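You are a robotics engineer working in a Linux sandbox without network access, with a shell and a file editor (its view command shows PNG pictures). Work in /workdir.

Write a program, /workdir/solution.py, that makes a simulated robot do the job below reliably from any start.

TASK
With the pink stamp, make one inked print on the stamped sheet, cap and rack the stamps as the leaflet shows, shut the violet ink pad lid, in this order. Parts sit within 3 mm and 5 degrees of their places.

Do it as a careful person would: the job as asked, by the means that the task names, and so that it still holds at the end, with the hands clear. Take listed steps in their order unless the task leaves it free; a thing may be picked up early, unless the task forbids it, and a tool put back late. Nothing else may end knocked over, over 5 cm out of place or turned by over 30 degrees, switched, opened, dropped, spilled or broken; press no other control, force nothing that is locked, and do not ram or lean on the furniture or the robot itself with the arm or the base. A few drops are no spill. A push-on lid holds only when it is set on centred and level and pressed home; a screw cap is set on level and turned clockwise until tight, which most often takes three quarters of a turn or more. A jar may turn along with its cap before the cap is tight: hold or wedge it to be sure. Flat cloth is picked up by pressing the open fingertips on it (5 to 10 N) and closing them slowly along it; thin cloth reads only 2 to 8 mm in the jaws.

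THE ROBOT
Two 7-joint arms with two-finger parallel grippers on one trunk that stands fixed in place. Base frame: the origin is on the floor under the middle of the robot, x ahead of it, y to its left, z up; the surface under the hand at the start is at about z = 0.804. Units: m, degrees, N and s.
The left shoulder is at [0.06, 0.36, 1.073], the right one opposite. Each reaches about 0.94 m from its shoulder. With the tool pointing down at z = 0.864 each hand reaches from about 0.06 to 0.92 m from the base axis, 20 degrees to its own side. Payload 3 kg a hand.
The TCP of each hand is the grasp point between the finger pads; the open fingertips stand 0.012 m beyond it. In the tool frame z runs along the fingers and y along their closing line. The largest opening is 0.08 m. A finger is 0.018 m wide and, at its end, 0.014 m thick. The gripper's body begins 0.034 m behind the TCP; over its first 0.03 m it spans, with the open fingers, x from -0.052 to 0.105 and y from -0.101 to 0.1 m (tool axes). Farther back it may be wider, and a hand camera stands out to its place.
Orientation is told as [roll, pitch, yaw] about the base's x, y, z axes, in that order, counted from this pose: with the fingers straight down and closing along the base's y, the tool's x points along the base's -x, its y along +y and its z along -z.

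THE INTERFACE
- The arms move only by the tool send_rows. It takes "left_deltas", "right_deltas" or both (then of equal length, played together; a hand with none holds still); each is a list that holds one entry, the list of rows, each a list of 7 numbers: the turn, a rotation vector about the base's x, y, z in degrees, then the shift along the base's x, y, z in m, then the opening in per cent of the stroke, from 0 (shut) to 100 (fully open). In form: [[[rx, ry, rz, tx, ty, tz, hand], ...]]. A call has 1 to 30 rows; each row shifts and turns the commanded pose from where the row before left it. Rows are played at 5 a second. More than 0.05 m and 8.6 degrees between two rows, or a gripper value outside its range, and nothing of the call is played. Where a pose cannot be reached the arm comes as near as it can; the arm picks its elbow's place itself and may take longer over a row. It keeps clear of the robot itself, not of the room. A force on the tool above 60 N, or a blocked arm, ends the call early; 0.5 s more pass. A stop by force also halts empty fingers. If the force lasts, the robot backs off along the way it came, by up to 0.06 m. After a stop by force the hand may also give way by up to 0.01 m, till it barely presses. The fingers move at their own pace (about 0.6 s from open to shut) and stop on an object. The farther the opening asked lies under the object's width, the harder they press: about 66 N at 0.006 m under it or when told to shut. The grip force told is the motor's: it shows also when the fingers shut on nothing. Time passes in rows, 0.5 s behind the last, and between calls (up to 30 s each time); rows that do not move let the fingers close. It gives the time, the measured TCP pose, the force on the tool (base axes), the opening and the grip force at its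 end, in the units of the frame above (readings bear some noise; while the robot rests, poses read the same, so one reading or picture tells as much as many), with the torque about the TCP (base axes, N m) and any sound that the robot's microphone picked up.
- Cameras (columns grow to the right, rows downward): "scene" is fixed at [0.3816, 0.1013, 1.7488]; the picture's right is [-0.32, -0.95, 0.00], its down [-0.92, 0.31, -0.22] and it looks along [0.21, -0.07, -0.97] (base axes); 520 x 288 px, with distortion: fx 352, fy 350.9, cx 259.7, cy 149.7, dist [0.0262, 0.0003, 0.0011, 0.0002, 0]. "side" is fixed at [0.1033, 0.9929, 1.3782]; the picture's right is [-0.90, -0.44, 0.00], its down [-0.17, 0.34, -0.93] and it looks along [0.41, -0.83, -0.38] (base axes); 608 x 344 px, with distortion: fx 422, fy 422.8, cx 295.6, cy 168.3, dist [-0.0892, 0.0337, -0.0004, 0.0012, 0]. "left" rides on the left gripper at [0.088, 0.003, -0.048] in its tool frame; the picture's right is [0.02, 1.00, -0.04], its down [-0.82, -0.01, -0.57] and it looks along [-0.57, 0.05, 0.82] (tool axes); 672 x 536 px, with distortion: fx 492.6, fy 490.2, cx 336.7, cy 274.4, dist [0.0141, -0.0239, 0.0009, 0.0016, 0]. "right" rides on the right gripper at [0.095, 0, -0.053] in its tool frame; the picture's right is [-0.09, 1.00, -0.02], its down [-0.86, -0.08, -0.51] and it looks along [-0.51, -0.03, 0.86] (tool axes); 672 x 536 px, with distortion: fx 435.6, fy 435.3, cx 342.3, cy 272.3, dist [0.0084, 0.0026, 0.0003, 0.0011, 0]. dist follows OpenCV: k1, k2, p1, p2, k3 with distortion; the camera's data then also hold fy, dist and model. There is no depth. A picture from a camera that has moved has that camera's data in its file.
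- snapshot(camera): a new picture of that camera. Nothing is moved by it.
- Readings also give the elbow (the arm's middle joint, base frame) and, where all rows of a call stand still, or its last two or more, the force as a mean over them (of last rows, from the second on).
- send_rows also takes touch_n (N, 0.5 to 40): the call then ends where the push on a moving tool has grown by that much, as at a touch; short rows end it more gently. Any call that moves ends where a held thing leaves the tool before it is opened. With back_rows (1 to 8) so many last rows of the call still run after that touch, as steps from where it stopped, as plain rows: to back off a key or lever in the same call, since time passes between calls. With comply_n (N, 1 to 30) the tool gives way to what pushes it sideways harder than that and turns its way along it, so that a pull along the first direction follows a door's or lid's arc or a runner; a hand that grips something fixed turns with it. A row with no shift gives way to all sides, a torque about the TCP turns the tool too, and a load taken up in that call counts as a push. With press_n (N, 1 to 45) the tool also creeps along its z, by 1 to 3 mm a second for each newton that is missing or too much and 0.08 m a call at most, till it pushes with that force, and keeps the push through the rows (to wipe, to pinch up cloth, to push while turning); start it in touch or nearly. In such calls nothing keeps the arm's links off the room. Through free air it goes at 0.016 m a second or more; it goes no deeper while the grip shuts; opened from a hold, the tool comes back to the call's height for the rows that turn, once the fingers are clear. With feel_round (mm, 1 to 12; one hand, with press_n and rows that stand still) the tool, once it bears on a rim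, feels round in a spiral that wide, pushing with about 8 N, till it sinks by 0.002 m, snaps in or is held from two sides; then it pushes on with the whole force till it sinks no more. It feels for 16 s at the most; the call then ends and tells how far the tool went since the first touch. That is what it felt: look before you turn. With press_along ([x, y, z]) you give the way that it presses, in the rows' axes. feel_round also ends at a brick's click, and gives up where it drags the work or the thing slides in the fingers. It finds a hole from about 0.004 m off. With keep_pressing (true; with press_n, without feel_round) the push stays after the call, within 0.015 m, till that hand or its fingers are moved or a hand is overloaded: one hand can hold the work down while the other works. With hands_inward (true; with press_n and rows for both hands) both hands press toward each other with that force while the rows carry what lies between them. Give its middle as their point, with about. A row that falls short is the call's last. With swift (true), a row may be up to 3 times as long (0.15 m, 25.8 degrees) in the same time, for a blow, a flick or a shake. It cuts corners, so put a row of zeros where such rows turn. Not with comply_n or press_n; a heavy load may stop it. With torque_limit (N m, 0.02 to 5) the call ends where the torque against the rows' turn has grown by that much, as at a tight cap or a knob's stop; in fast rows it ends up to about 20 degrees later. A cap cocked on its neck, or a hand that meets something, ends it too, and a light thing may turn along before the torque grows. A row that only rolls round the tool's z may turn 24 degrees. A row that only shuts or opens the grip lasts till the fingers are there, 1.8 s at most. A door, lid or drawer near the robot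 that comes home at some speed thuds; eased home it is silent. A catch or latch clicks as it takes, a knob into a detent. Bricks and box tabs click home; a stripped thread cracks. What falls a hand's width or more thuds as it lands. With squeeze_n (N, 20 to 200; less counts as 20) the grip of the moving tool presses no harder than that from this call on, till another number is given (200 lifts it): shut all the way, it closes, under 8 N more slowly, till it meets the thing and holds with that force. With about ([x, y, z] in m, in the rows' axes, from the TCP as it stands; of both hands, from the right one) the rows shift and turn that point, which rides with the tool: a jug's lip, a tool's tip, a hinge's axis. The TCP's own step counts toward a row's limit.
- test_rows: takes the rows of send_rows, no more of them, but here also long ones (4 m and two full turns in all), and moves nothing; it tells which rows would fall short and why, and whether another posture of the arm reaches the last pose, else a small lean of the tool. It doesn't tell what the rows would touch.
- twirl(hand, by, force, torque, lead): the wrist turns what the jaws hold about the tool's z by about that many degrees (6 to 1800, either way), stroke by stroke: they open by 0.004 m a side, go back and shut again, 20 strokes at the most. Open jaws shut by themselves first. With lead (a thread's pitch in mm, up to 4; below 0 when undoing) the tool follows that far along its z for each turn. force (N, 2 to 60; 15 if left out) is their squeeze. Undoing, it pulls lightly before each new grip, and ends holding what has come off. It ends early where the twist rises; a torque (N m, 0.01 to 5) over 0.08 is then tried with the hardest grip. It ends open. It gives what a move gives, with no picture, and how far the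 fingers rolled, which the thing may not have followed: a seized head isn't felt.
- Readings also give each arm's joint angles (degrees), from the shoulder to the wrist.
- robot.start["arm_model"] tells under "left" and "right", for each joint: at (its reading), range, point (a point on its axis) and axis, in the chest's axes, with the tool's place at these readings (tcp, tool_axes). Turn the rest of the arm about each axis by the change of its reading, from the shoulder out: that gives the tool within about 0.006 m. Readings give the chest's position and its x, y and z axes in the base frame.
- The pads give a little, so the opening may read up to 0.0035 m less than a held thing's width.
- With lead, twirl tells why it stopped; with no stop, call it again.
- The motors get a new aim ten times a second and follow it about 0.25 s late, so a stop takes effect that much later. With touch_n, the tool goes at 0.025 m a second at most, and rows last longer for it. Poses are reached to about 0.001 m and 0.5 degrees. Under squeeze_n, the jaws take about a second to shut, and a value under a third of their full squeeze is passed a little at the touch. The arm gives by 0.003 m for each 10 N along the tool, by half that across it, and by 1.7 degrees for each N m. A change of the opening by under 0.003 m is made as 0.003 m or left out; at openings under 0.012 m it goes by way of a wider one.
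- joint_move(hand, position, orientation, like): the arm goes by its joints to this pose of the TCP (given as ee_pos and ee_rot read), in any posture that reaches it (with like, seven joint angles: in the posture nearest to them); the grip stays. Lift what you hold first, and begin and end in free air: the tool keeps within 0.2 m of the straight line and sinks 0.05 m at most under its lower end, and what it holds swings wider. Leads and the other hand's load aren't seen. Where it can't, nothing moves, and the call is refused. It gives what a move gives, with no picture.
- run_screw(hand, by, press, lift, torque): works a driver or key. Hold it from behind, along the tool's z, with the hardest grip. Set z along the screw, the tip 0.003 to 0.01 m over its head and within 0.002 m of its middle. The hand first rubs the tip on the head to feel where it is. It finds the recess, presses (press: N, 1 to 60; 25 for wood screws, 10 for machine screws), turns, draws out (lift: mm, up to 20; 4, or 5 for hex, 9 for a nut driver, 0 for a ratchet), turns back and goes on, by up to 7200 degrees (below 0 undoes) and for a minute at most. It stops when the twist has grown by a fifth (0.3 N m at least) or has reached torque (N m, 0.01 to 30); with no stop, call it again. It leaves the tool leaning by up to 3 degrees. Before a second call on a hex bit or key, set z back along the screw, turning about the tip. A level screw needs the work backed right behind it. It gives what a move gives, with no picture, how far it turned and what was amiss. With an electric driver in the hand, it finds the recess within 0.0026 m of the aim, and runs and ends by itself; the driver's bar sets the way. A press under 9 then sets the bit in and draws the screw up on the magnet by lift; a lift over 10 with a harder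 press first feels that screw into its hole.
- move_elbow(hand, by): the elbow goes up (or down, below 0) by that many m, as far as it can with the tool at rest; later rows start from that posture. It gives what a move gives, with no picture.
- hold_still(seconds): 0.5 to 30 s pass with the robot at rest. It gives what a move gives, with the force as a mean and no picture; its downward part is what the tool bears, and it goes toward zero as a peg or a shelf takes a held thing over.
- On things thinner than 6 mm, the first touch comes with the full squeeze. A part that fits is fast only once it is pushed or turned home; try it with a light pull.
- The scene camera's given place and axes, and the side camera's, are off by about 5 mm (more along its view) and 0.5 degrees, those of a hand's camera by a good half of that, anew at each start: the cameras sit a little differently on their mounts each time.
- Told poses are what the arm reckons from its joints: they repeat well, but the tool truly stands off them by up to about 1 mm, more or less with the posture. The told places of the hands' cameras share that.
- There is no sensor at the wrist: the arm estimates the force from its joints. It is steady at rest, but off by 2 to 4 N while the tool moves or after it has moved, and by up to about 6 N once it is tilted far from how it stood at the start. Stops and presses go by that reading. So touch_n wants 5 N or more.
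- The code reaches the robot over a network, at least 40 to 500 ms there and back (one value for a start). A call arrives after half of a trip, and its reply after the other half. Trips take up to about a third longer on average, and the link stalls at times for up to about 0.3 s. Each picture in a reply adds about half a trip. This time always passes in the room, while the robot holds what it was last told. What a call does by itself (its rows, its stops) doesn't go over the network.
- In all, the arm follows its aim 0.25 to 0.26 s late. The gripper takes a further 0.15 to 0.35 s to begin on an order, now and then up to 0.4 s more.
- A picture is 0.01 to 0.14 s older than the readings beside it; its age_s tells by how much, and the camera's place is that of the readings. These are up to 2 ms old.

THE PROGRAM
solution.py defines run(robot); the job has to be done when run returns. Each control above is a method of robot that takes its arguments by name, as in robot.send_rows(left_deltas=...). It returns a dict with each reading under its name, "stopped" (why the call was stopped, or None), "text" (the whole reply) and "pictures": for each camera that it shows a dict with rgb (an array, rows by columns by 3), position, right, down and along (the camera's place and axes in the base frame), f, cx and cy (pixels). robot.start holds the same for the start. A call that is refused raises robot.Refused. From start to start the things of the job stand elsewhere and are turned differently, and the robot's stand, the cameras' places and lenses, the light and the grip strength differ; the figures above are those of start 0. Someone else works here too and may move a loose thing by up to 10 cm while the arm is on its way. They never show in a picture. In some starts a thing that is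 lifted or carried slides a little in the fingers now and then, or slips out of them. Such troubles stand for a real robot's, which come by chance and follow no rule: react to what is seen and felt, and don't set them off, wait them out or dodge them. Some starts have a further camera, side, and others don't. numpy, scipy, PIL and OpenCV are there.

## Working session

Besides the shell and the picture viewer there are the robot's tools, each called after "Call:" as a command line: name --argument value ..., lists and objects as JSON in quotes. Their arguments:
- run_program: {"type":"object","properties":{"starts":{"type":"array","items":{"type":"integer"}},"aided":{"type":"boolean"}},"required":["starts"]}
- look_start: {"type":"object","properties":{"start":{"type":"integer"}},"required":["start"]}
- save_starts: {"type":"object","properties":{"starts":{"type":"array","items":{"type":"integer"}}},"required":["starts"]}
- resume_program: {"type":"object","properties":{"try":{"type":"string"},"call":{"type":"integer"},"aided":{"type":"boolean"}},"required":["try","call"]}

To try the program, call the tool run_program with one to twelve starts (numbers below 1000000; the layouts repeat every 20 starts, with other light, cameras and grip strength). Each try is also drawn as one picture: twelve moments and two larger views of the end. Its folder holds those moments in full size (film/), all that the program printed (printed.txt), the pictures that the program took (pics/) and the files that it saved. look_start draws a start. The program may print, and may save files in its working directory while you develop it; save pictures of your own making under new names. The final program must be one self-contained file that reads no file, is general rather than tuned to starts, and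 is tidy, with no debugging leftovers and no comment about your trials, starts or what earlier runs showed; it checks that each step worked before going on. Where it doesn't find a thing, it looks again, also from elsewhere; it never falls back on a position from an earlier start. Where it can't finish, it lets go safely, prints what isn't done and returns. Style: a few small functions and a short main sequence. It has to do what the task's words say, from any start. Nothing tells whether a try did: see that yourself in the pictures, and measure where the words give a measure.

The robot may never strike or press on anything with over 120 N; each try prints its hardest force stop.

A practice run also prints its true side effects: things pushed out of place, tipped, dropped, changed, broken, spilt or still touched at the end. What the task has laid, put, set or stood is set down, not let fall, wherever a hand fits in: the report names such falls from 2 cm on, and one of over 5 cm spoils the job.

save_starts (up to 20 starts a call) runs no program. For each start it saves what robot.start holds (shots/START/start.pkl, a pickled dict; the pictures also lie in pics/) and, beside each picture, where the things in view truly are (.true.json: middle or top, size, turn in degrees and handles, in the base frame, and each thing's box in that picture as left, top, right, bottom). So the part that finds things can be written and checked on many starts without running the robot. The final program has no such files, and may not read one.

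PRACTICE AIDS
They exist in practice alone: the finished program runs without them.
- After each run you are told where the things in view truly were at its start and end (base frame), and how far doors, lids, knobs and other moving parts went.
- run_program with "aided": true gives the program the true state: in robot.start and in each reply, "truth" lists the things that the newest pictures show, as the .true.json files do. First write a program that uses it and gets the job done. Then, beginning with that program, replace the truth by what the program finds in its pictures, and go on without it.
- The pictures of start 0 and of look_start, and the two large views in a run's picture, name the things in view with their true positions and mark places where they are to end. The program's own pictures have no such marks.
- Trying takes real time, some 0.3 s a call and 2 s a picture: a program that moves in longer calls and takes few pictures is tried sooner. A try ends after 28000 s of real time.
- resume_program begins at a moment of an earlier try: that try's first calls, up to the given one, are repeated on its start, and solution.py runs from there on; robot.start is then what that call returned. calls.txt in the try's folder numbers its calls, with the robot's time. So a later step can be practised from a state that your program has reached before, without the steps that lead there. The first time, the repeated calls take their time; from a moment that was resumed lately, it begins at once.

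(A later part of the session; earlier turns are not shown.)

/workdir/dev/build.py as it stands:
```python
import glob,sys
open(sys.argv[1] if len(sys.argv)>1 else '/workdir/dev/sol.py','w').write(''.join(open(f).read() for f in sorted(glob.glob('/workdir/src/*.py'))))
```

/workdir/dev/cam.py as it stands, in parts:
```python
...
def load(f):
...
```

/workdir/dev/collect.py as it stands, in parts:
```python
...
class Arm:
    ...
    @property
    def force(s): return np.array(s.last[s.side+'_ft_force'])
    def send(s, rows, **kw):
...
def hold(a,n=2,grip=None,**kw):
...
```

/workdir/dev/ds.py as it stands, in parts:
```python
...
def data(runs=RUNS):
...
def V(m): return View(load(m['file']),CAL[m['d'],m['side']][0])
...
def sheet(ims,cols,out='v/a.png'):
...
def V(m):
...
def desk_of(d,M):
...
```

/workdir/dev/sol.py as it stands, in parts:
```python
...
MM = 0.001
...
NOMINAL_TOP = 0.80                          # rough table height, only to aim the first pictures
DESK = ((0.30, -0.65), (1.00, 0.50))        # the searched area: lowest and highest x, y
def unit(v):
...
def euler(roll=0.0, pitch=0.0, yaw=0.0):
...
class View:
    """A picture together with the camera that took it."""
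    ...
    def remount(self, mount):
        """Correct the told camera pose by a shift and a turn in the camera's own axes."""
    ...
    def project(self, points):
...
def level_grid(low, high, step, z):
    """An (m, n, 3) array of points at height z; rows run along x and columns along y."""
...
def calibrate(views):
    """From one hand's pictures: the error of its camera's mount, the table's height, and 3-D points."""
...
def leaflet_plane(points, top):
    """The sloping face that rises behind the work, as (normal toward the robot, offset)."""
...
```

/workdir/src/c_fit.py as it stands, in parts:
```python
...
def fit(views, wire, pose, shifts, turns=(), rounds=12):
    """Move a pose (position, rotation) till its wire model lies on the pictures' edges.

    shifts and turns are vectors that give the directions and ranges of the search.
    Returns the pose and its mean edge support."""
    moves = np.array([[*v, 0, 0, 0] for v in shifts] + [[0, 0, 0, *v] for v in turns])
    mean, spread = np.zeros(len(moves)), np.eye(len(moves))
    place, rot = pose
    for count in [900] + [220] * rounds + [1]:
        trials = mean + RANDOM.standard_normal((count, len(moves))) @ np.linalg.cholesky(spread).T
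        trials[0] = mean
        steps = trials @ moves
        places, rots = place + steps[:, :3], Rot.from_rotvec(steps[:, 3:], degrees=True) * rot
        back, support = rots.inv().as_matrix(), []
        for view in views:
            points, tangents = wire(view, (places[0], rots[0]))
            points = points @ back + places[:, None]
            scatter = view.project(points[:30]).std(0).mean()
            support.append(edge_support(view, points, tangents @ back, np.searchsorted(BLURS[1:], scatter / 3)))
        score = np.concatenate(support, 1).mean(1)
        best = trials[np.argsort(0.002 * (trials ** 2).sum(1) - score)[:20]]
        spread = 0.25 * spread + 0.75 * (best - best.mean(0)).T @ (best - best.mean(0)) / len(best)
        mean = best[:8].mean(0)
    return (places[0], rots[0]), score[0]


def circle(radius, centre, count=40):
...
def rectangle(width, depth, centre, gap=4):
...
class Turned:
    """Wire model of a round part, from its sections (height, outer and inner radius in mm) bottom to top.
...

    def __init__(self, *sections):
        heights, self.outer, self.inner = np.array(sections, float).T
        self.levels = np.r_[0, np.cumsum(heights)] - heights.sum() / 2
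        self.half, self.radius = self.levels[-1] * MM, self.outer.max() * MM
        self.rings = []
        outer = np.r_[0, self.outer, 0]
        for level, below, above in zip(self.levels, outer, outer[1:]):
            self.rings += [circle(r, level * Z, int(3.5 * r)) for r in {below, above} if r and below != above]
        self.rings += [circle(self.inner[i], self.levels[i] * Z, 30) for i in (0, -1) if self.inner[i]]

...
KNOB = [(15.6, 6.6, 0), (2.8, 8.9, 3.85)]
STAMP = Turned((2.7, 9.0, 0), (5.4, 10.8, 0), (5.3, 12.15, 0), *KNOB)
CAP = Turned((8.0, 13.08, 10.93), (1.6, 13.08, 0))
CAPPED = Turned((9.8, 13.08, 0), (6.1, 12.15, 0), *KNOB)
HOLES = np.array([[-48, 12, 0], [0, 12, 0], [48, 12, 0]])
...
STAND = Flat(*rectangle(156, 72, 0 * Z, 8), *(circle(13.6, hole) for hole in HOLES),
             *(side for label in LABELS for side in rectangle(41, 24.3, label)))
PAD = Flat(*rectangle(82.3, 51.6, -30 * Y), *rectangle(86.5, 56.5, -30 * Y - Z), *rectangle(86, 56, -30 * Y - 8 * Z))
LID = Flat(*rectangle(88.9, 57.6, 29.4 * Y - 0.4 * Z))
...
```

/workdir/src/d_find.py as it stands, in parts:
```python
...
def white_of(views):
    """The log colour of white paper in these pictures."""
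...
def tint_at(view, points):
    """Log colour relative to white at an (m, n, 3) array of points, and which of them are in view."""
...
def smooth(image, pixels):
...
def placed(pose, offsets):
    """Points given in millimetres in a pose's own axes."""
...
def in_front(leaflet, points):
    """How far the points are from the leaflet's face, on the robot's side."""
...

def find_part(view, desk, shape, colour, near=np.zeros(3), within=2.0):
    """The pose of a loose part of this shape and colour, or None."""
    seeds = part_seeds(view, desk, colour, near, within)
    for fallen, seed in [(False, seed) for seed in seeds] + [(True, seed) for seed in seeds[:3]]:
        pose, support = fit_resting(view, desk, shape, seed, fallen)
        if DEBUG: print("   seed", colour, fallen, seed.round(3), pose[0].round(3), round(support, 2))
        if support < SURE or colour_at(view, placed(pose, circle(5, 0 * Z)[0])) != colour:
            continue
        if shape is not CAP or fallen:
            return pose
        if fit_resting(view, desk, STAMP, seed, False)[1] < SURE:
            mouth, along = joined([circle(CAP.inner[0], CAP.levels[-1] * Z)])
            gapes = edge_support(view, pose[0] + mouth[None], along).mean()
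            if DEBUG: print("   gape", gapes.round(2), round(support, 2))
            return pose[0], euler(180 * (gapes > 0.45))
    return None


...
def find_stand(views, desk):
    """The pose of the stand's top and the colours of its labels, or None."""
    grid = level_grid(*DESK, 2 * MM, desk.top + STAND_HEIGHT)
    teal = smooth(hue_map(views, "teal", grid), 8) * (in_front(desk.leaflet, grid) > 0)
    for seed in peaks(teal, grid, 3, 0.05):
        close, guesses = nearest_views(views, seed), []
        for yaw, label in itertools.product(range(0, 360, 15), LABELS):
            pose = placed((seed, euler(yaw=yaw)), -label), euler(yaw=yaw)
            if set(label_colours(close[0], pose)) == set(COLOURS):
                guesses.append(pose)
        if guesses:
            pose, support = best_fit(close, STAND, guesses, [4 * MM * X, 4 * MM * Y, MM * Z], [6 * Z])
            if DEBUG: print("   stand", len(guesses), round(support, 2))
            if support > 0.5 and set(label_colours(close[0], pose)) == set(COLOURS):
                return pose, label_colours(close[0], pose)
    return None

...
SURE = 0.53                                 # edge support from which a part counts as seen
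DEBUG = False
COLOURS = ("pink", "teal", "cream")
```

View /workdir/v/a.png

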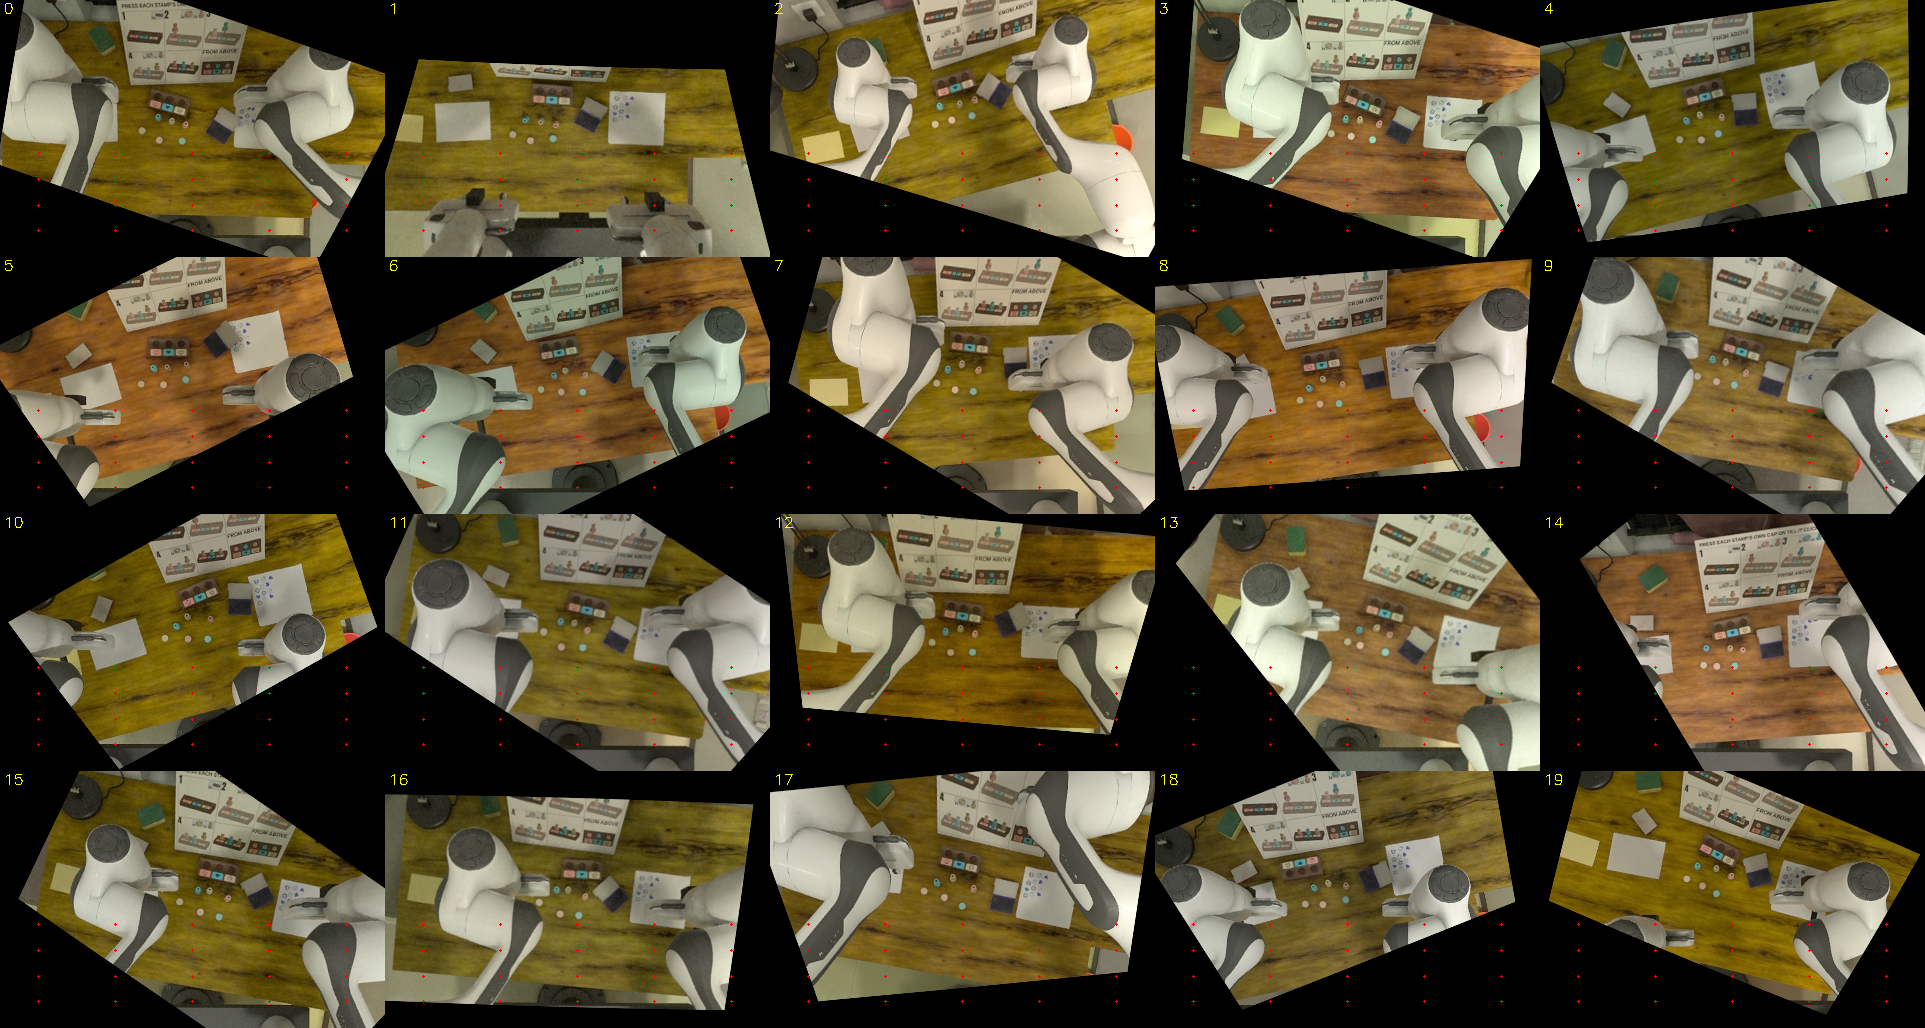

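```bash
cd /workdir && python - <<'E'
s=open('src/c_fit.py').read()
s=s.replace(", *rectangle(86, 56, -30 * Y - 8 * Z))",")")
s=s.replace('''        score = np.concatenate(support, 1).mean(1)
''','''        support = np.concatenate(support, 1)
        score = support.mean(1)
''')
s=s.replace("    return (places[0], rots[0]), score[0]\n","    return (places[0], rots[0]), score[0] / max(0.55, np.mean(support != 0))\n")
s=s.replace("Returns the pose and its mean edge support.","Returns the pose and the mean edge support of what is in view.")
open('src/c_fit.py','w').write(s)
s=open('src/d_find.py').read()
a=s.index('SURE = ')
s=s[:a]+'''def paper_and_ink(views, grid):
    """Which points of a level grid are clean paper, and which are inked paper."""
    clean, inked, count = 0, 0, 0.5
    for view in views:
        tint, seen = tint_at(view, grid)
        relief = tint[..., 0] - cv2.morphologyEx(tint[..., 0], cv2.MORPH_CLOSE, np.ones((9, 9)))
        neutral = (abs(tint[..., 1]) < 0.12) & (abs(tint[..., 2] + 0.03) < 0.17) & (tint[..., 0] > -1.0)
        clean = clean + (seen & neutral & (relief > -0.12))
        inked = inked + (seen & (tint[..., 2] > 0.12) & (relief < -0.15))
        count = count + seen
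    return clean / count > 0.45, inked / count > 0.35


def clearance(free):
    return cv2.distanceTransform(np.pad(free, 1).astype(np.uint8), cv2.DIST_L2, 5)[1:-1, 1:-1]


def find_blank(views, desk):
    """The roomiest blank place on the sheet that already bears prints, or None."""
    grid = level_grid(*DESK, MM, desk.top)
    clean, inked = paper_and_ink(views, grid)
    local = (grid - desk.pad[0]) @ desk.pad[1].as_matrix()
    free = (in_front(desk.leaflet, grid) > 5 * MM) & ((abs(local[..., 0]) > 0.055) | (abs(local[..., 1]) > 0.07))
    paper = cv2.morphologyEx((clean & free).astype(np.uint8), cv2.MORPH_CLOSE, np.ones((15, 15)))
    count, sheets = cv2.connectedComponents(paper)
    prints = np.bincount(sheets[inked & free & (paper > 0)], minlength=count)
    room = clearance(clean & free & (sheets == prints.argmax()))
    if DEBUG: print("   blank", np.sort(prints)[-3:], room.max())
    return grid.reshape(-1, 3)[room.argmax()] if prints.max() > 150 and room.max() > 20 else None


def bare_wood(view, grid):
    """Which points of a level grid show the table itself, taken to be the commonest colour there."""
    tint, seen = tint_at(view, grid)
    tint = smooth(tint, 1)
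    wood = np.median(tint[seen & (tint[..., 2] <= np.percentile(tint[seen, 2], 60))], 0)
    return seen & (abs(tint[..., 1] - wood[1]) < 0.15) & (tint[..., 2] < 0.55 * wood[2])


def find_bare(view, desk, near):
    """A clear place on the table close to this one."""
    grid = level_grid(near[:2] - 0.12, near[:2] + 0.12, 2 * MM, desk.top)
    wood = cv2.morphologyEx(bare_wood(view, grid).astype(np.uint8), cv2.MORPH_CLOSE, np.ones((5, 5)))
    score = np.minimum(2 * MM * clearance(wood), 0.06) - 0.3 * np.linalg.norm((grid - near)[..., :2], axis=2)
    return grid.reshape(-1, 3)[score.argmax()]


def free_yaw(view, desk, place, preferred):
    """The hand's heading, near the preferred one, at which the fingers come down beside a part on nothing else."""
    grid = level_grid(place[:2] - 0.07, place[:2] + 0.07, 2 * MM, desk.top + 0.012)
    taken = ~bare_wood(view, grid) & tint_at(view, grid)[1]

    def cost(yaw):
        along, across, _ = np.moveaxis(abs((grid - place) @ euler(yaw=yaw).as_matrix()), -1, 0)
        return taken[(along < 0.013) & (across > 0.017) & (across < 0.038)].mean() + abs(yaw - preferred) / 700

    return min(preferred + np.arange(-60, 61, 15), key=cost)


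'''+s[a:]
open('src/d_find.py','w').write(s)
E
cat > src/e_hand.py <<'E'


# ---------------------------------------------------------------- the hands

TIP = 12.3 * MM                             # fingertips beyond the TCP
CLEAR = 62 * MM                             # height over the table that clears the racked stamps
UPRIGHT_REACH, LEANING_REACH = 0.775, 0.82  # from the shoulder, with the tool upright and leaning out


class Trouble(Exception):
    """A step did not go as planned."""


def need(found, what):
    if found is None:
        raise Trouble(f"cannot find {what}")
    return found


def level_distance(a, b):
    return np.linalg.norm(a[:2] - b[:2])


def heard(reply, sound):
    return any(sound in line for line in reply["text"].splitlines() if "heard" in line)


class Hand:
    """One arm with its gripper and camera. Poses are (position, rotation from pointing straight down)."""

    def __init__(self, desk, side):
        self.desk, self.side = desk, side
        self.sign = 1 if side == "left" else -1
        self.shoulder = np.array(desk.robot.start["arm_model"][side]["point"][0])
        self.aim, self.opening_asked = self.pose, 0.08
        self.load = self.hold = None            # (shape, colour), and its pose in the hand's axes
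        self.mount, self.white = np.zeros(6), np.zeros(3)
        view = View(desk.robot.start["pictures"][side])
        self.eye, self.gaze = self.aim[1].inv().apply([view.pos - self.aim[0], view.axes[:, 2]])

    @property
    def other(self):
        return next(hand for hand in self.desk.hands if hand is not self)

    @property
    def pose(self):
        return np.array(self.desk.reading[self.side + "_ee_pos"]), euler(*self.desk.reading[self.side + "_ee_rot"])

    @property
    def opening(self):
        return self.desk.reading[self.side + "_opening"]

    @property
    def load_pose(self):
        place, rot = self.pose
        return place + rot.apply(self.hold[0]), rot * self.hold[1]

    @property
    def load_end(self):
        return lower_end(self.load[0], self.load_pose)

    def distance(self, place):
        return level_distance(place, self.shoulder)

    def heading(self, place):
        """A yaw halfway between straight ahead and straight away from the shoulder."""
        return np.degrees(np.arctan2(*(place - self.shoulder)[1::-1])) / 2

    def send(self, steps, **options):
        rows = [[*map(float, step), self.opening_asked / 0.0008] for step in steps]
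        reply = self.desk.reading = self.desk.robot.send_rows(**{self.side + "_deltas": [rows]}, **options)
        for step in steps:
            self.aim = self.aim[0] + step[3:], Rot.from_rotvec(step[:3], degrees=True) * self.aim[1]
        if reply["stopped"] or "press_n" in options:
            self.aim = self.pose
        if DEBUG: note(self, reply)
        for hand in self.desk.hands:
            if hand.load and hand.opening < 6 * MM:
                hand.load = None
                raise Trouble(f"the {hand.side} hand lost what it held")
        if reply["stopped"] and "touch_n" not in options:
            raise Trouble(f"the {self.side} arm was stopped: {reply['stopped']}")
        return reply

    def wait(self, rows=2, **options):
        return self.send(np.zeros((rows, 6)), **options)

    def grip(self, opening, **options):
        self.opening_asked = opening
        return self.wait(1, **options)

    def move(self, *poses, step=0.045, rest=0, **options):
        """Go through the poses along straight lines."""
        steps, (place, rot) = [], self.aim
        for next_place, next_rot in poses:
            whole = np.r_[(next_rot * rot.inv()).as_rotvec(degrees=True), next_place - place]
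            count = int(max(np.linalg.norm(whole[:3]) / 8, np.linalg.norm(whole[3:]) / step)) + 1
            steps += [whole / count] * count
            place, rot = next_place, next_rot
        steps += [np.zeros(6)] * rest
        for first in range(0, len(steps), 30):
            reply = self.send(steps[first:first + 30], **options)
            if reply["stopped"]:
                break
        return reply

    def shift(self, by, **options):
        return self.move((self.aim[0] + by, self.aim[1]), **options)

    def reach(self, *poses, within=MM):
        """Go through the poses and correct till the readings show the last one."""
        place, rot = poses[-1]
        for _ in range(4):
            self.move(*poses, rest=2)
            if np.linalg.norm(place - self.pose[0]) > 3 * MM:
                self.wait(3)
            miss = np.linalg.norm(place - self.pose[0])
            if DEBUG and miss > 3 * MM: print("   short", self.side, place.round(3), (self.pose[0] - place).round(4))
            if miss < within and (rot * self.pose[1].inv()).magnitude() < np.radians(1):
                return
            self.aim, poses = self.pose, poses[-1:]
        if miss > within + 2 * MM:
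            raise Trouble(f"the {self.side} hand cannot reach {place.round(3)}")

    def over(self, pose):
        """The pose, raised if need be till fingers and load clear everything on the table."""
        hanging = max(TIP, np.linalg.norm(self.load_end - self.pose[0])) if self.load else TIP
        return np.r_[pose[0][:2], max(pose[0][2], self.desk.top + CLEAR + hanging)], pose[1]

    def park(self):
        pose = np.array([0.43, 0.36 * self.sign, self.desk.top + 0.11]), euler()
        if level_distance(self.aim[0], pose[0]) > 0.03:
            self.reach(self.over(self.aim), pose, within=0.02)

    def travel(self, pose, within=MM):
        """Get the other arm out of the way, then go up, across and down to the pose."""
        self.other.park()
        self.reach(self.over(self.aim), self.over(pose), pose, within=within)

    def look(self):
        picture = self.desk.robot.snapshot(camera=self.side)["pictures"][self.side]
        if DEBUG: return record(self, View(picture, self.mount, self.white))
        return View(picture, self.mount, self.white)

    def look_at(self, place, distance, pitch=0, yaw=0):
        rot = euler(0, pitch, yaw)
        self.travel((np.r_[place[:2], self.desk.top] - rot.apply(self.eye + distance * self.gaze), rot), 0.02)
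        return self.look()

    def fit_load(self, view):
        """Where the load is, as either hand's picture shows it."""
        axes = self.pose[1].as_matrix().T
        for scope in (1, 2.5):
            pose, support = fit([view], self.load[0], self.load_pose, 2 * MM * scope * axes,
                                [axes[0], 2.5 * scope ** 2 * axes[1]])
            if DEBUG: show("load", view, self.load[0], pose, support, self)
            if support > 0.38:
                return pose
        raise Trouble(f"cannot make out what the {self.side} hand holds")

    def gauge(self):
        """Take a picture and measure in it how the load sits in the fingers."""
        view = self.look()
        (place, rot), (centre, turn) = self.pose, self.fit_load(view)
        self.hold = rot.inv().apply(centre - place), rot.inv() * turn
        return view

    def carrying(self, end, rot):
        """The hand's pose that puts the load's lower end there, and its axis along the rotation's z."""
        rot = rot * Rot.align_vectors([Z], [self.hold[1].apply(Z)])[0]
        return end - rot.apply(lower_end(self.load[0], self.hold)), rot

    def release(self):
        """Open the fingers and draw them back off the load."""
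        self.load = None
        self.grip(self.opening + 0.02)
        self.shift(self.aim[1].apply(0.035 * Z), step=0.008)


def lower_end(shape, pose):
    return pose[0] - pose[1].apply(shape.half * Z)


class Desk:
    """The robot and what it has learnt about the table in this run."""

    def __init__(self, robot):
        self.robot, self.reading = robot, robot.start
        self.top = NOMINAL_TOP
        self.leaflet = self.stand = self.labels = self.pad = self.blank = None
        self.parts = {}                         # (shape, colour): pose when last seen
        self.hands = [Hand(self, "right"), Hand(self, "left")]

    def nearest_hand(self, *places):
        return min(self.hands, key=lambda hand: max(map(hand.distance, places)))

    def holder(self, part):
        return next((hand for hand in self.hands if hand.load == part), None)
E
cat > src/f_job.py <<'E'


# ---------------------------------------------------------------- looking round

# x, y to the hand's own side, distance, pitch, yaw toward the hand's own side
SURVEY = [(0.66, 0.26, 0.42, 5, 0), (0.64, 0.02, 0.32, 0, 55), (0.67, 0.0, 0.28, -18, -10),
          (0.66, 0.02, 0.32, -10, -65), (0.60, 0.04, 0.42, 14, 0)]
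SEARCH = [(0.60, 0.04, 0.38, 14, 0), (0.62, 0.27, 0.38, 10, 0), (0.45, 0.10, 0.36, 22, 0),
          (0.48, 0.36, 0.36, 20, 0), (0.72, 0.10, 0.30, 12, -30)]
MIDDLE = np.array([0.47, 0.0, 0.0])         # where both hands reach with ease


def wide_view(hand, x, y, distance, pitch, yaw):
    return hand.look_at(np.array([x, y * hand.sign]), distance, pitch, yaw * hand.sign)


def feel_table(hand, view):
    """The table's height, by touching a bare place with the fingertips."""
    place = find_bare(view, hand.desk, MIDDLE + 0.05 * hand.sign * Y)
    hand.opening_asked = 0.02
    hand.travel((place + (TIP + 0.01) * Z, euler()))
    if not hand.shift(-0.02 * Z, step=1.2 * MM, touch_n=6)["stopped"]:
        raise Trouble("the table is not where the pictures put it")
    return hand.pose[0][2] - TIP


def survey(desk):
    """Calibrate both hand cameras and find the table, leaflet, stand, pad and sheet."""
    views, points, tops = {}, [], {}
    for hand in desk.hands:
        hand.mount, hand.opening_asked = np.zeros(6), 0.08
        views[hand] = [wide_view(hand, *where) for where in SURVEY]
        hand.white = white_of(views[hand])
        for view in views[hand]:
            view.white = hand.white
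        hand.mount, desk.top, seen = calibrate(views[hand])
        tops[hand] = desk.top, feel_table(hand, views[hand][-1])
        points.append(seen)
    if DEBUG: print("tops", np.round(list(tops.values()), 4))
    if np.ptp(list(tops.values())) > 7 * MM:
        raise Trouble("pictures and touch disagree about the table's height")
    desk.top = np.mean([felt for _, felt in tops.values()])
    for hand in desk.hands:
        hand.mount[:3] += (desk.top - tops[hand][0]) * views[hand][0].axes[2]
        for view in views[hand]:
            view.remount(hand.mount)
    views = sum(views.values(), [])
    desk.leaflet = leaflet_plane(np.concatenate(points), desk.top)
    desk.stand, desk.labels = search(desk, find_stand, "the stand", views)
    desk.pad = search(desk, find_pad, "the violet pad", views)[0]
    desk.blank = search(desk, find_blank, "the stamped sheet", views)


def search(desk, finder, what, views=()):
    """What the finder makes of the given pictures, or else of new ones from other places."""
    found = finder(views, desk) if views else None
    for where, hand in itertools.product(SEARCH, sorted(desk.hands, key=lambda hand: abs(hand.aim[0][1]))):
        if found is None:
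            found = finder([wide_view(hand, *where)], desk)
    return need(found, what)


def locate(desk, part):
    """The pose of a loose part: as last seen, or else as found by looking round."""
    def finder(views, desk):
        for other in itertools.product((STAMP, CAP), COLOURS):
            pose = other != part and other not in desk.parts and find_part(views[0], desk, *other, fallen_too=False)
            if pose and not desk.holder(other):
                desk.parts[other] = pose
        return find_part(views[0], desk, *part)

    if part not in desk.parts:
        desk.parts[part] = search(desk, finder, f"the {part[1]} {part[0].name}")
    return desk.parts[part]


# ---------------------------------------------------------------- picking up and putting down

def lean_for(hand, *places):
    """How far the tool has to lean outward to reach all these places."""
    return np.clip((max(map(hand.distance, places)) - UPRIGHT_REACH) / 0.0032, 0, 14)


def inspect(hand, part):
    """Look closely at a loose part. Returns the picture; raises Trouble if the part is not as last seen."""
    before = locate(hand.desk, part)
    view = hand.look_at(before[0], 0.19, -lean_for(hand, before[0]), hand.heading(before[0]))
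    del hand.desk.parts[part]
    pose = need(find_part(view, hand.desk, *part, before[0], 0.15), f"the {part[1]} {part[0].name} where it was")
    hand.desk.parts[part] = pose
    if level_distance(pose[0], before[0]) > 0.015 or pose[1].apply(Z) @ before[1].apply(Z) < 0.8:
        raise Trouble(f"the {part[1]} {part[0].name} lies differently now")
    return view


def close_on(hand, part, grasp):
    """Come down on a part, making sure on the way that it is still there, and lift it."""
    desk, shape = hand.desk, part[0]
    pose = desk.parts.pop(part)
    hand.opening_asked = 0.038
    hand.travel((grasp[0] + 0.045 * Z, grasp[1]))
    hand.move((grasp[0] + 0.02 * Z, grasp[1]), step=5 * MM, rest=1, touch_n=9)
    view = hand.look()
    now, support = fit([view], shape, pose, np.diag([2, 2, 0.3]) * MM)
    if DEBUG: show("near", view, shape, now, support)
    if support < 0.5:
        raise Trouble(f"the {part[1]} {shape.name} is no longer under the hand")
    place = grasp[0] + (now[0] - pose[0]) * [1, 1, 0]
    hand.move((place + 0.015 * Z, grasp[1]), (place, grasp[1]), step=3 * MM, rest=1, touch_n=9)
    if np.linalg.norm(hand.pose[0] - place) > 3 * MM:
        raise Trouble("the fingers met something on their way down")
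    hand.grip(0, squeeze_n=200)
    hand.load = part
    hand.hold = hand.pose[1].inv().apply(now[0] - hand.pose[0]) * [1, 0, 1], hand.pose[1].inv() * now[1]
    hand.move(hand.over(hand.aim), step=0.015, rest=1)
    hand.gauge()


def pick(hand, part, *destinations):
    """Take a standing stamp by its knob or a cap by its wall, leaning enough to reach the destinations."""
    desk, shape = hand.desk, part[0]
    view = inspect(hand, part)
    place = desk.parts[part][0]
    lean = lean_for(hand, place, *destinations)
    rot = euler(0, -lean, free_yaw(view, desk, place, hand.heading(place)))
    if shape is CAP:
        grasp = np.r_[place[:2], desk.top + (6 + 0.12 * lean) * MM] + rot.apply(8 * MM * Z)
    else:
        grasp = np.r_[place[:2], desk.top + 2 * shape.half - MM] + rot.apply(4 * MM * Z)
    if DEBUG: print("pick", hand.side, part[1], shape.name, place.round(4), rot.as_euler("xyz", degrees=True).round())
    close_on(hand, part, (grasp, rot))


def touch_down(hand, place, rot):
    """Lower the load gently till it bears on the surface at about this place."""
    hand.travel(hand.carrying(place + 7 * MM * Z, rot))
    if not hand.shift(-0.016 * Z, step=1.2 * MM, touch_n=6)["stopped"]:
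        raise Trouble("the load did not meet the surface")


def put_down(hand):
    """Stand the load on a bare place that both hands reach."""
    desk, part = hand.desk, hand.load
    place = find_bare(hand.look_at(MIDDLE, 0.22), desk, MIDDLE)
    hand.gauge()
    touch_down(hand, place, euler())
    desk.parts[part] = place + part[0].half * Z, euler()
    hand.release()


def bring_in_reach(hand, part):
    """See to it that a loose part stands where this hand can take it."""
    place = locate(hand.desk, part)[0]
    if hand.distance(place) > LEANING_REACH - 0.015 and hand.other.distance(place) < hand.distance(place):
        if hand.other.load:
            put_down(hand.other)
        pick(hand.other, part)
        put_down(hand.other)


def fetch(hand, part, *destinations):
    """Get the part into this hand, from wherever it is."""
    if hand.load == part:
        return
    if hand.other.load == part:
        put_down(hand.other)
    if hand.load:
        put_down(hand)
    bring_in_reach(hand, part)
    pick(hand, part, *[place for place in destinations if hand.distance(place) < LEANING_REACH + 0.01])


# ---------------------------------------------------------------- the print

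def dab(hand, place, force):
    """Press the held stamp flat on a surface, once."""
    touch_down(hand, place, euler(yaw=hand.heading(place)))
    hand.wait(5, press_n=force)
    hand.shift(0.02 * Z, step=0.007)


def hover(hand, place):
    """Hold the load over a place and take a picture of both."""
    hand.travel(hand.over(hand.carrying(place, euler(yaw=hand.heading(place)))))
    return hand.gauge()


def ink_share(view, place):
    """The share of a stamp-sized patch of paper that is darker than the paper round it."""
    light = tint_at(view, level_grid(place[:2] - 0.013, place[:2] + 0.013, 0.4 * MM, place[2]))[0][..., 0]
    return np.mean(light < cv2.morphologyEx(light, cv2.MORPH_CLOSE, np.ones((13, 13))) - 0.15)


def make_print(desk):
    stamp = STAMP, "pink"
    hand = desk.nearest_hand(desk.pad[0], desk.blank)
    if not hand.load:
        bring_in_reach(hand.other, (CAP, "pink"))
    fetch(hand, stamp, desk.pad[0], desk.blank, hole_for(desk, "pink"))
    for _ in range(3):
        felt = placed(desk.pad, -30 * Y)
        desk.pad = search(desk, find_pad, "the violet pad", [hover(hand, felt)])[0]
        if level_distance(felt, placed(desk.pad, -30 * Y)) < 0.01:
            break
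    dab(hand, placed(desk.pad, -30 * Y + Z), 12)
    for _ in range(3):
        view = hover(hand, desk.blank)
        patch = level_grid(desk.blank[:2] - 0.018, desk.blank[:2] + 0.018, MM, desk.top)
        if DEBUG: print("clean", paper_and_ink([view], patch)[0].mean(), ink_share(view, desk.blank), desk.blank)
        if paper_and_ink([view], patch)[0].mean() > 0.97:
            break
        desk.blank = search(desk, find_blank, "the stamped sheet", [hand.look_at(desk.blank, 0.3)])
    dab(hand, desk.blank, 14)
    hand.reach(hand.over(hand.aim))
    share = ink_share(hand.look(), desk.blank)
    if DEBUG: print("PRINT", share.round(3))
    if share < 0.02:
        raise Trouble("the stamp left no print")


# ---------------------------------------------------------------- capping and racking

def hole_for(desk, colour):
    return placed(desk.stand, HOLES[desk.labels.index(colour)])


def lower_into(hand, mouth, find_mouth):
    """Lower the load into an upward mouth, lining the two up in the same pictures. Returns the last reply."""
    rot, bias = euler(yaw=hand.heading(mouth)), np.zeros(3)
    mouth = find_mouth(hover(hand, mouth))
    for _ in range(5):
        for _ in range(4):
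            hand.reach(hand.carrying(mouth + 4 * MM * Z - bias, rot), within=0.4 * MM)
            mouth = find_mouth(hand.gauge())
            if DEBUG: print("   over mouth", ((hand.load_end + bias - mouth) * 1e3).round(2))
            if level_distance(hand.load_end + bias, mouth) < 0.4 * MM:
                break
        reply = hand.shift(-0.018 * Z, step=MM, touch_n=6)
        if DEBUG: print("   lowered", ((hand.load_end + bias - mouth) * 1e3).round(2))
        if (hand.load_end + bias - mouth)[2] < -3 * MM:
            return reply
        view = hand.gauge()                     # resting on the rim: both are at one height, which fixes the depth
        mouth, sight = find_mouth(view), hand.load_end - view.pos
        bias = sight * (mouth - hand.load_end)[2] / sight[2]
        hand.shift(6 * MM * Z)
    raise Trouble("the stamp keeps catching on the rim")


def press_home(hand, reply, sound):
    """Press harder and harder till the catch is heard."""
    for force in (12, 20, 30, 42):
        if heard(reply, sound):
            break
        reply = hand.wait(6, press_n=force)
    return heard(reply, sound)


def misalignment(stamp_hand, cap_hand):
    """From the die to the cap's mouth; each camera measures across its own line of sight."""
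    views = stamp_hand.gauge(), cap_hand.gauge()
    gaps = np.array([lower_end(CAP, cap_hand.fit_load(views[0])) - stamp_hand.load_end,
                     cap_hand.load_end - lower_end(STAMP, stamp_hand.fit_load(views[1]))])
    across = [unit(np.cross(Y, cap_hand.load_end - view.pos)) for view in views]
    return np.linalg.solve([*across, Y], [across[0] @ gaps[0], across[1] @ gaps[1], gaps[:, 1].mean()])


def face_each_other(hand, twist, place):
    """Turn the hand level so that its load points at the other hand, with its end at this place."""
    side = hand.sign * Y
    level = euler(-90 * hand.sign)
    pose = hand.carrying(place, euler(pitch=twist) * level)
    hand.reach((pose[0] + 0.12 * side, euler(-30 * hand.sign)), (pose[0] + 0.08 * side, level),
               (pose[0] + 0.05 * side, pose[1]), pose)


def turn_down(hand):
    """Draw a level hand back to its own side and point it down again."""
    if hand.aim[1].apply(Z)[2] < 0.8:
        place = hand.aim[0] + 0.07 * hand.sign * Y
        hand.reach((place, hand.aim[1]), (place + 0.04 * hand.sign * Y, euler(-70 * hand.sign)),
                   (place + 0.08 * hand.sign * Y, euler()), within=0.02)


def cap_in_the_air(stamp_hand, cap_hand):
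    """Press the stamp into the cap that the other hand holds."""
    meeting, toward = MIDDLE + (stamp_hand.desk.top + 0.16) * Z, cap_hand.sign * Y
    stamp_hand.park()
    face_each_other(cap_hand, 90, meeting)
    face_each_other(stamp_hand, 0, meeting - 0.02 * toward)
    for _ in range(5):
        for _ in range(4):
            gap = misalignment(stamp_hand, cap_hand)
            if DEBUG: print("   gap", (gap * 1e3).round(2))
            rim = stamp_hand.pose[0] + gap
            if np.hypot(gap[0], gap[2]) < 0.8 * MM:
                break
            stamp_hand.reach((rim - 0.018 * toward, stamp_hand.aim[1]))
        stamp_hand.reach((rim - 3 * MM * toward, stamp_hand.aim[1]), within=0.3 * MM)
        reply = stamp_hand.shift(0.018 * toward, step=MM, touch_n=7)
        if DEBUG: print("   pushed", ((stamp_hand.pose[0] - rim) * 1e3).round(2), stamp_hand.desk.reading[cap_hand.side + "_ft_force"])
        entered = (stamp_hand.load_end - cap_hand.load_end) @ toward > 2.5 * MM
        if (entered or heard(reply, "snap")) and press_home(stamp_hand, reply, "snap"):
            return
        stamp_hand.shift(-0.024 * toward, step=0.005, rest=2)
    raise Trouble("the cap does not click on")


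def cap_on_the_table(hand, cap):
    """Press the stamp into a cap that lies with its mouth up."""
    def find_mouth(view):
        pose = need(find_part(view, hand.desk, *cap, place, 0.02), "the cap where it was")
        return pose[0] + (CAP.half + 0.4 * MM) * Z

    place = hand.desk.parts.pop(cap)[0]
    if not press_home(hand, lower_into(hand, place, find_mouth), "snap"):
        raise Trouble("the cap does not click on")


def cap_stamp(desk, colour):
    stamp, cap, hole = (STAMP, colour), (CAP, colour), hole_for(desk, colour)
    hand = desk.holder(stamp) or desk.holder(cap) and desk.holder(cap).other or min(desk.hands, key=lambda hand: max(
        hand.distance(hole), hand.distance(locate(desk, stamp)[0]), hand.other.distance(locate(desk, cap)[0])))
    mouth_up = not desk.holder(cap) and locate(desk, cap)[1].apply(Z)[2] < -0.5
    if not desk.holder(cap):
        bring_in_reach(hand if mouth_up else hand.other, cap)
    fetch(hand, stamp, hole)
    if mouth_up:
        cap_on_the_table(hand, cap)
    else:
        fetch(hand.other, cap)
        cap_in_the_air(hand, hand.other)
        hand.other.release()
    hand.load, hand.hold = (CAPPED, colour), (placed(hand.hold, -1.3 * Z), hand.hold[1])
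    turn_down(hand.other)
    turn_down(hand)


def track_stand(desk, view):
    pose, support = fit([view], STAND, desk.stand, np.diag([2, 2, 1]) * MM, [1.5 * Z])
    if DEBUG: show("stand", view, STAND, pose, support)
    if support < 0.35:
        desk.stand, desk.labels = search(desk, find_stand, "the stand")
        raise Trouble("the stand was not where it had been")
    desk.stand = pose


def is_racked(desk, view, colour):
    seat = hole_for(desk, colour) + (CAPPED.half - 8.4 * MM) * Z
    pose, support = fit([view], CAPPED, (seat, euler()), np.diag([1, 1, 0.5]) * MM, [2 * X, 2 * Y])
    if DEBUG: show("racked %s" % ((pose[0] - seat) * 1e3).round(1), view, CAPPED, pose, support)
    return support > 0.45 and level_distance(pose[0], seat) < 2.5 * MM and pose[1].magnitude() < np.radians(5)


def rack_stamp(desk, colour):
    def find_mouth(view):
        track_stand(desk, view)
        return hole_for(desk, colour)

    part, hole = (CAPPED, colour), hole_for(desk, colour)
    hand = desk.holder(part)
    if hand and (hand.distance(hole) - UPRIGHT_REACH) / 0.0032 > 4 + np.degrees(hand.hold[1].apply(Z)[0]):
        put_down(hand)
    hand = desk.holder(part) or desk.nearest_hand(hole)
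    fetch(hand, part, hole)
    lower_into(hand, hole, find_mouth)
    hand.release()
    view = hand.look()
    track_stand(desk, view)
    if not is_racked(desk, view, colour):
        raise Trouble(f"the {colour} stamp does not stand in its hole")


# ---------------------------------------------------------------- the lid

def watch_lid(hand):
    """Find the pad anew from two sides; returns how far its lid stands open."""
    desk = hand.desk
    yaw = (desk.pad[1] * euler(yaw=90)).as_euler("xyz", degrees=True)[2]
    views = [hand.look_at(desk.pad[0], 0.23, -5, 0.6 * yaw + turn) for turn in (-30, 30)]
    pad, angle = search(desk, find_pad, "the violet pad", views)
    hinge = pad[1].apply(X)
    lid, support = fit(views, LID, (pad[0], pad[1] * euler(180 - angle)), np.diag([2, 2, 0.3]) * MM, [Z, 4 * hinge])
    if DEBUG: show("lid %s" % angle, views[0], LID, lid, support), show("lid", views[1], LID, lid, support)
    if support < 0.4:
        desk.pad = pad
        raise Trouble("cannot make out the lid")
    yaw, _, raised = lid[1].as_euler("ZYX", degrees=True)
    desk.pad = lid[0], euler(yaw=yaw)
    return 180 - raised


def on_lid(desk, angle, point, lean, corner):
    """The hand's pose that puts a corner of its fingertips on a point of the lid (both in mm)."""
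    rot = desk.pad[1] * euler(lean) * euler(yaw=90)
    return placed((desk.pad[0], desk.pad[1] * euler(180 - angle)), point) - rot.apply([corner * MM, 0, -TIP]), rot


def lift_lid(hand, angle):
    """Pinch the lid's side wall and swing it up as far as the hand can turn along with it."""
    offset = min(192 - angle, 66)               # from the lid's turn to the hand's lean
    last = 180 - offset - (26 if offset < 45 else 36)
    depth = 3 + 4 * np.sin(np.radians(2 * offset))

    def pinching(angle, height=-depth):
        return on_lid(hand.desk, angle, [43.7, 45, height], 180 - angle - offset, 8)

    hand.opening_asked = 0.016
    hand.travel(pinching(angle, 9))
    hand.move(pinching(angle), step=2.5 * MM, touch_n=8)
    hand.grip(0, squeeze_n=30)
    hand.move(*map(pinching, np.linspace(angle, last, 14)), touch_n=15)
    hand.grip(0.016)
    hand.move(pinching(last, 9), step=0.006)


def push_lid_shut(hand, angle):
    """Push the lid down from behind with shut fingers, and press it till it clicks."""
    def pushing(angle, height=-5.5):
        return on_lid(hand.desk, angle, [0, 42 + angle / 20, height], 0, -7)

    hand.opening_asked = 0
    hand.travel(pushing(angle, -14))
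    hand.move(*map(pushing, np.linspace(angle, 12, 16)), touch_n=20)
    reply = hand.shift(-0.02 * Z, step=1.5 * MM, touch_n=8)
    if DEBUG: print("   lid touch", (hand.pose[0][2] - TIP - hand.desk.top).round(4))
    clicked = press_home(hand, reply, "click")
    hand.shift(0.04 * Z, step=0.01)
    return clicked


def shut_lid(desk):
    hand = desk.nearest_hand(desk.pad[0])
    for _ in range(6):
        angle = watch_lid(hand)
        if DEBUG: print("lid", round(angle, 1), desk.pad[0].round(4))
        if angle > 92:
            lift_lid(hand, angle)
        elif push_lid_shut(hand, angle):
            return
    raise Trouble("the lid does not shut")


# ---------------------------------------------------------------- the job

def attempt(desk, step, *arguments):
    """Do a step, starting it afresh when something goes wrong. Returns whether it got done."""
    for tries in range(7):
        try:
            for hand in desk.hands if tries else ():
                hand.wait(4)
                hand.aim = hand.pose
                turn_down(hand)
                hand.move(hand.over(hand.aim), step=0.015)
            step(desk, *arguments)
            return True
        except (Trouble, desk.robot.Refused) as trouble:
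            print(f"{step.__name__}: {trouble}")
    return False


def clear_hands(desk):
    for hand in desk.hands:
        if hand.load:
            put_down(hand)
    for hand in desk.hands:
        hand.park()


def run(robot):
    desk = Desk(robot)
    steps = [(survey,), (make_print,)]
    steps += [(step, colour) for colour in COLOURS for step in (cap_stamp, rack_stamp)] + [(shut_lid,)]
    while steps and attempt(desk, *steps[0]):
        steps.pop(0)
    attempt(desk, clear_hands)
    for step, *arguments in steps:
        print("not done:", step.__name__, *arguments)
E
cat > src/z_debug.py <<'E'


DEBUG = True
import builtins, pickle
LOG = []
SHOTS = []
META = []
def print(*a):
    t = " ".join(map(str, a))
    if __name__ == "sol": return builtins.print(t)
    open("log.txt", "a").write(t + "\n")
    if ":" in t[:16] and not t.startswith(" ") or t.startswith("PRINT"): builtins.print(t[:110])
def note(hand, r):
    e = [l[:90] for l in r["text"].split("\n") if l and not l.startswith(("left", "right", "chest", "time_s", "stops so far"))]
    if e: print("      t", r["time_s"], hand.side, r[hand.side + "_ee_pos"], r[hand.side + "_opening"], r[hand.side + "_ft_force"], e)
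def record(hand, view):
    d = hand.desk
    META.append(dict(side=hand.side, mount=hand.mount.copy(), white=hand.white, top=d.top, leaflet=d.leaflet, stand=d.stand, pad=d.pad, labels=d.labels,
                     read={k: v for k, v in d.reading.items() if k not in ("pictures", "text", "arm_model")}))
    pickle.dump(META, open("meta.pkl", "wb"))
    view.index = len(META) - 1
    print("      look", view.index, hand.side, "t", d.reading["time_s"])
    return view
def show(tag, v, w, p, support, hand=None):
    rel = ""
    if hand:
        q = hand.pose[1].inv()
        rel = "%s %s o%.1f" % ((q.apply(p[0] - hand.pose[0]) * 1e3).round(1), np.degrees(q.apply(p[1].apply(Z))[:2]).round(1), hand.opening * 1e3)
    print("     ", tag, v.index, p[0].round(4), "s %.2f" % support, rel)
    A = v.project(p[0] + p[1].apply(w(v, p)[0])); size = 160
    c = (A.max(0) + A.min(0)) / 2; k = size / 1.4 / (A.max(0) - A.min(0)).max()
    im = cv2.warpAffine(v.rgb[:, :, ::-1].copy(), np.array([[-k, 0, size / 2 + k * c[0]], [0, -k, size / 2 + k * c[1]]]), (size, size))
    im = (255 * (im / 255.) ** .7).astype(np.uint8)
    for q in (c - A) * k + size / 2: cv2.circle(im, (int(q[0] + .5), int(q[1] + .5)), 0, (0, 0, 255), -1)
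    cv2.putText(im, "%s %d %.2f" % (tag[:6], v.index, support), (2, 11), 0, .4, (0, 255, 255))
    SHOTS.append(im)
    ims = SHOTS + [im * 0] * (-len(SHOTS) % 12)
    cv2.imwrite("fits.jpg", np.vstack([np.hstack(ims[i:i + 12]) for i in range(0, len(ims), 12)]))
E
python - <<'E'
s=open('/workdir/src/c_fit.py').read()
s=s.replace("def __init__(self, *sections):\n","def __init__(self, name, *sections):\n        self.name = name\n")
s=s.replace("STAMP = Turned(",'STAMP = Turned("stamp", ').replace("CAP = Turned(",'CAP = Turned("cap", ').replace("CAPPED = Turned(",'CAPPED = Turned("capped stamp", ')
open('/workdir/src/c_fit.py','w').write(s)
s=open('/workdir/src/d_find.py').read()
s=s.replace("within=2.0):","within=2.0, fallen_too=True):").replace("for seed in seeds[:3]]:","for seed in seeds[:3 * fallen_too]]:").replace("DEBUG = False\n","")
open('/workdir/src/d_find.py','w').write(s)
E
cat > dev/t_x.py <<'E'
from ds import *
for d,M in data():
    k=desk_of(d,M);vs=[V(m) for m in M[:10]];T=M[9]['truth'];k.pad=np.array(T['violet ink pad lid']['pivot']),euler(yaw=T['violet ink pad']['yaw'])
    r=find_blank(vs,k);print(d,r is not None and (r-T['stamped sheet']['centre']).round(3),find_blank(vs[:1],k) is not None,find_bare(vs[6],k,MIDDLE).round(3),[int(free_yaw(V(m),k,np.array(m['truth'][m['tag'][6:]]['centre']),0)) for m in M if m['tag'].startswith('above')])
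    c=np.array(T['stamped sheet']['centre']);print('  ',[(m['tag'],ink_share(V(m),c).round(3).item(),paper_and_ink([V(m)],level_grid(c[:2]-.018,c[:2]+.018,MM,k.top))[0].mean().round(2).item()) for m in M if 'print' in m['tag']])
E
python dev/build.py && python dev/t_x.py
```

```text
   blank [  0   0 250] 23.0
   blank [  0   0 694] 71.572105
runs/008_start13 [ 0.075 -0.027 -0.   ] True [0.504 0.    0.809] [0, 0, 0, 0, -45, 0]
   [('before print', 0.0, 1.0), ('after print', 0.152, 0.91)]
   blank [   0    0 1377] 49.54419
   blank [   0    0 1398] 71.0
runs/008_start14 [-0.054  0.037  0.001] True [ 0.492 -0.068  0.806] [0, -30, 0, 0, 0, 0, 0]
   [('before print', 0.0, 1.0), ('after print', 0.149, 0.92)]
   blank [   0    0 1131] 69.16589
   blank [   0    0 1139] 71.31319
runs/009_start1 [ 0.019 -0.041 -0.001] True [0.512 0.008 0.804] [0, 0, 0, 0, 0, 0, 0]
   [('before print', 0.0, 1.0), ('after print', 0.155, 0.9)]
   blank [   0    0 1031] 71.93799
   blank [   0    0 1129] 71.70078
runs/009_start10 [-0.021 -0.042  0.   ] True [0.498 0.    0.797] [0, 0, 0, 0, 0, 0, 0]
   [('before print', 0.0, 1.0), ('after print', 0.152, 0.91)]
   blank [  0   0 733] 67.772095
   blank [  0   0 805] 71.31319
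runs/009_start12 [ 0.021 -0.039  0.001] True [0.518 0.012 0.801] [0, 0, 0, 0, 0, 0]
   [('before print', 0.0, 1.0), ('after print', 0.165, 0.91)]
   blank [   0    0 1013] 71.74109
   blank [  0   0 719] 71.91628
runs/009_start18 [-0.023 -0.039  0.   ] True [0.508 0.    0.794] [0, 0, 0]
   [('before print', 0.0, 1.0), ('after print', 0.148, 0.91)]
   blank [   0    0 1288] 63.513184
   blank [   0    0 1410] 70.90698
runs/009_start19 [ 0.024 -0.047 -0.   ] True [0.486 0.    0.794] [0, 0, 0, 0, 0, -45, 0, 0]
   [('before print', 0.0, 1.0), ('after print', 0.151, 0.91)]
   blank [  0   0 697] 69.93799
   blank [  0   0 861] 72.110085
runs/009_start2 [-0.024 -0.039  0.   ] True [0.516 0.    0.806] [0, 60, 45, 60]
   [('before print', 0.0, 1.0), ('after print', 0.153, 0.91)]
   blank [  0   0 374] 44.5907
   blank [  0   0 900] 71.0
runs/009_start3 [ 0.052 -0.067  0.001] True [0.516 0.028 0.794] [15, 0, -30, -30, 0, -30, 0]
   [('before print', 0.0, 1.0), ('after print', 0.151, 0.91)]
   blank [   0    0 1180] 71.54419
   blank [  0   0 986] 71.725586
runs/009_start4 [-0.023 -0.039 -0.001] True [0.518 0.    0.799] [0, 0, 0, 0, 0, 0, 0]
   [('before print', 0.0, 1.0), ('after print', 0.157, 0.9)]
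   blank [  0   0 548] 71.54419
   blank [  0   0 506] 71.70078
runs/009_start5 [-0.022 -0.041  0.001] True [0.53  0.018 0.802] [15, 0, 0, 15, 0, 0, 0, 0]
   [('before print', 0.0, 1.0), ('after print', 0.158, 0.91)]
   blank [   0    0 1037] 70.5907
   blank [  0   0 980] 71.51318
runs/009_start6 [-0.026 -0.04   0.   ] True [0.498 0.002 0.796] [0, 0, 0, -15, 0, -15, 0]
   [('before print', 0.0, 1.0), ('after print', 0.149, 0.92)]
```

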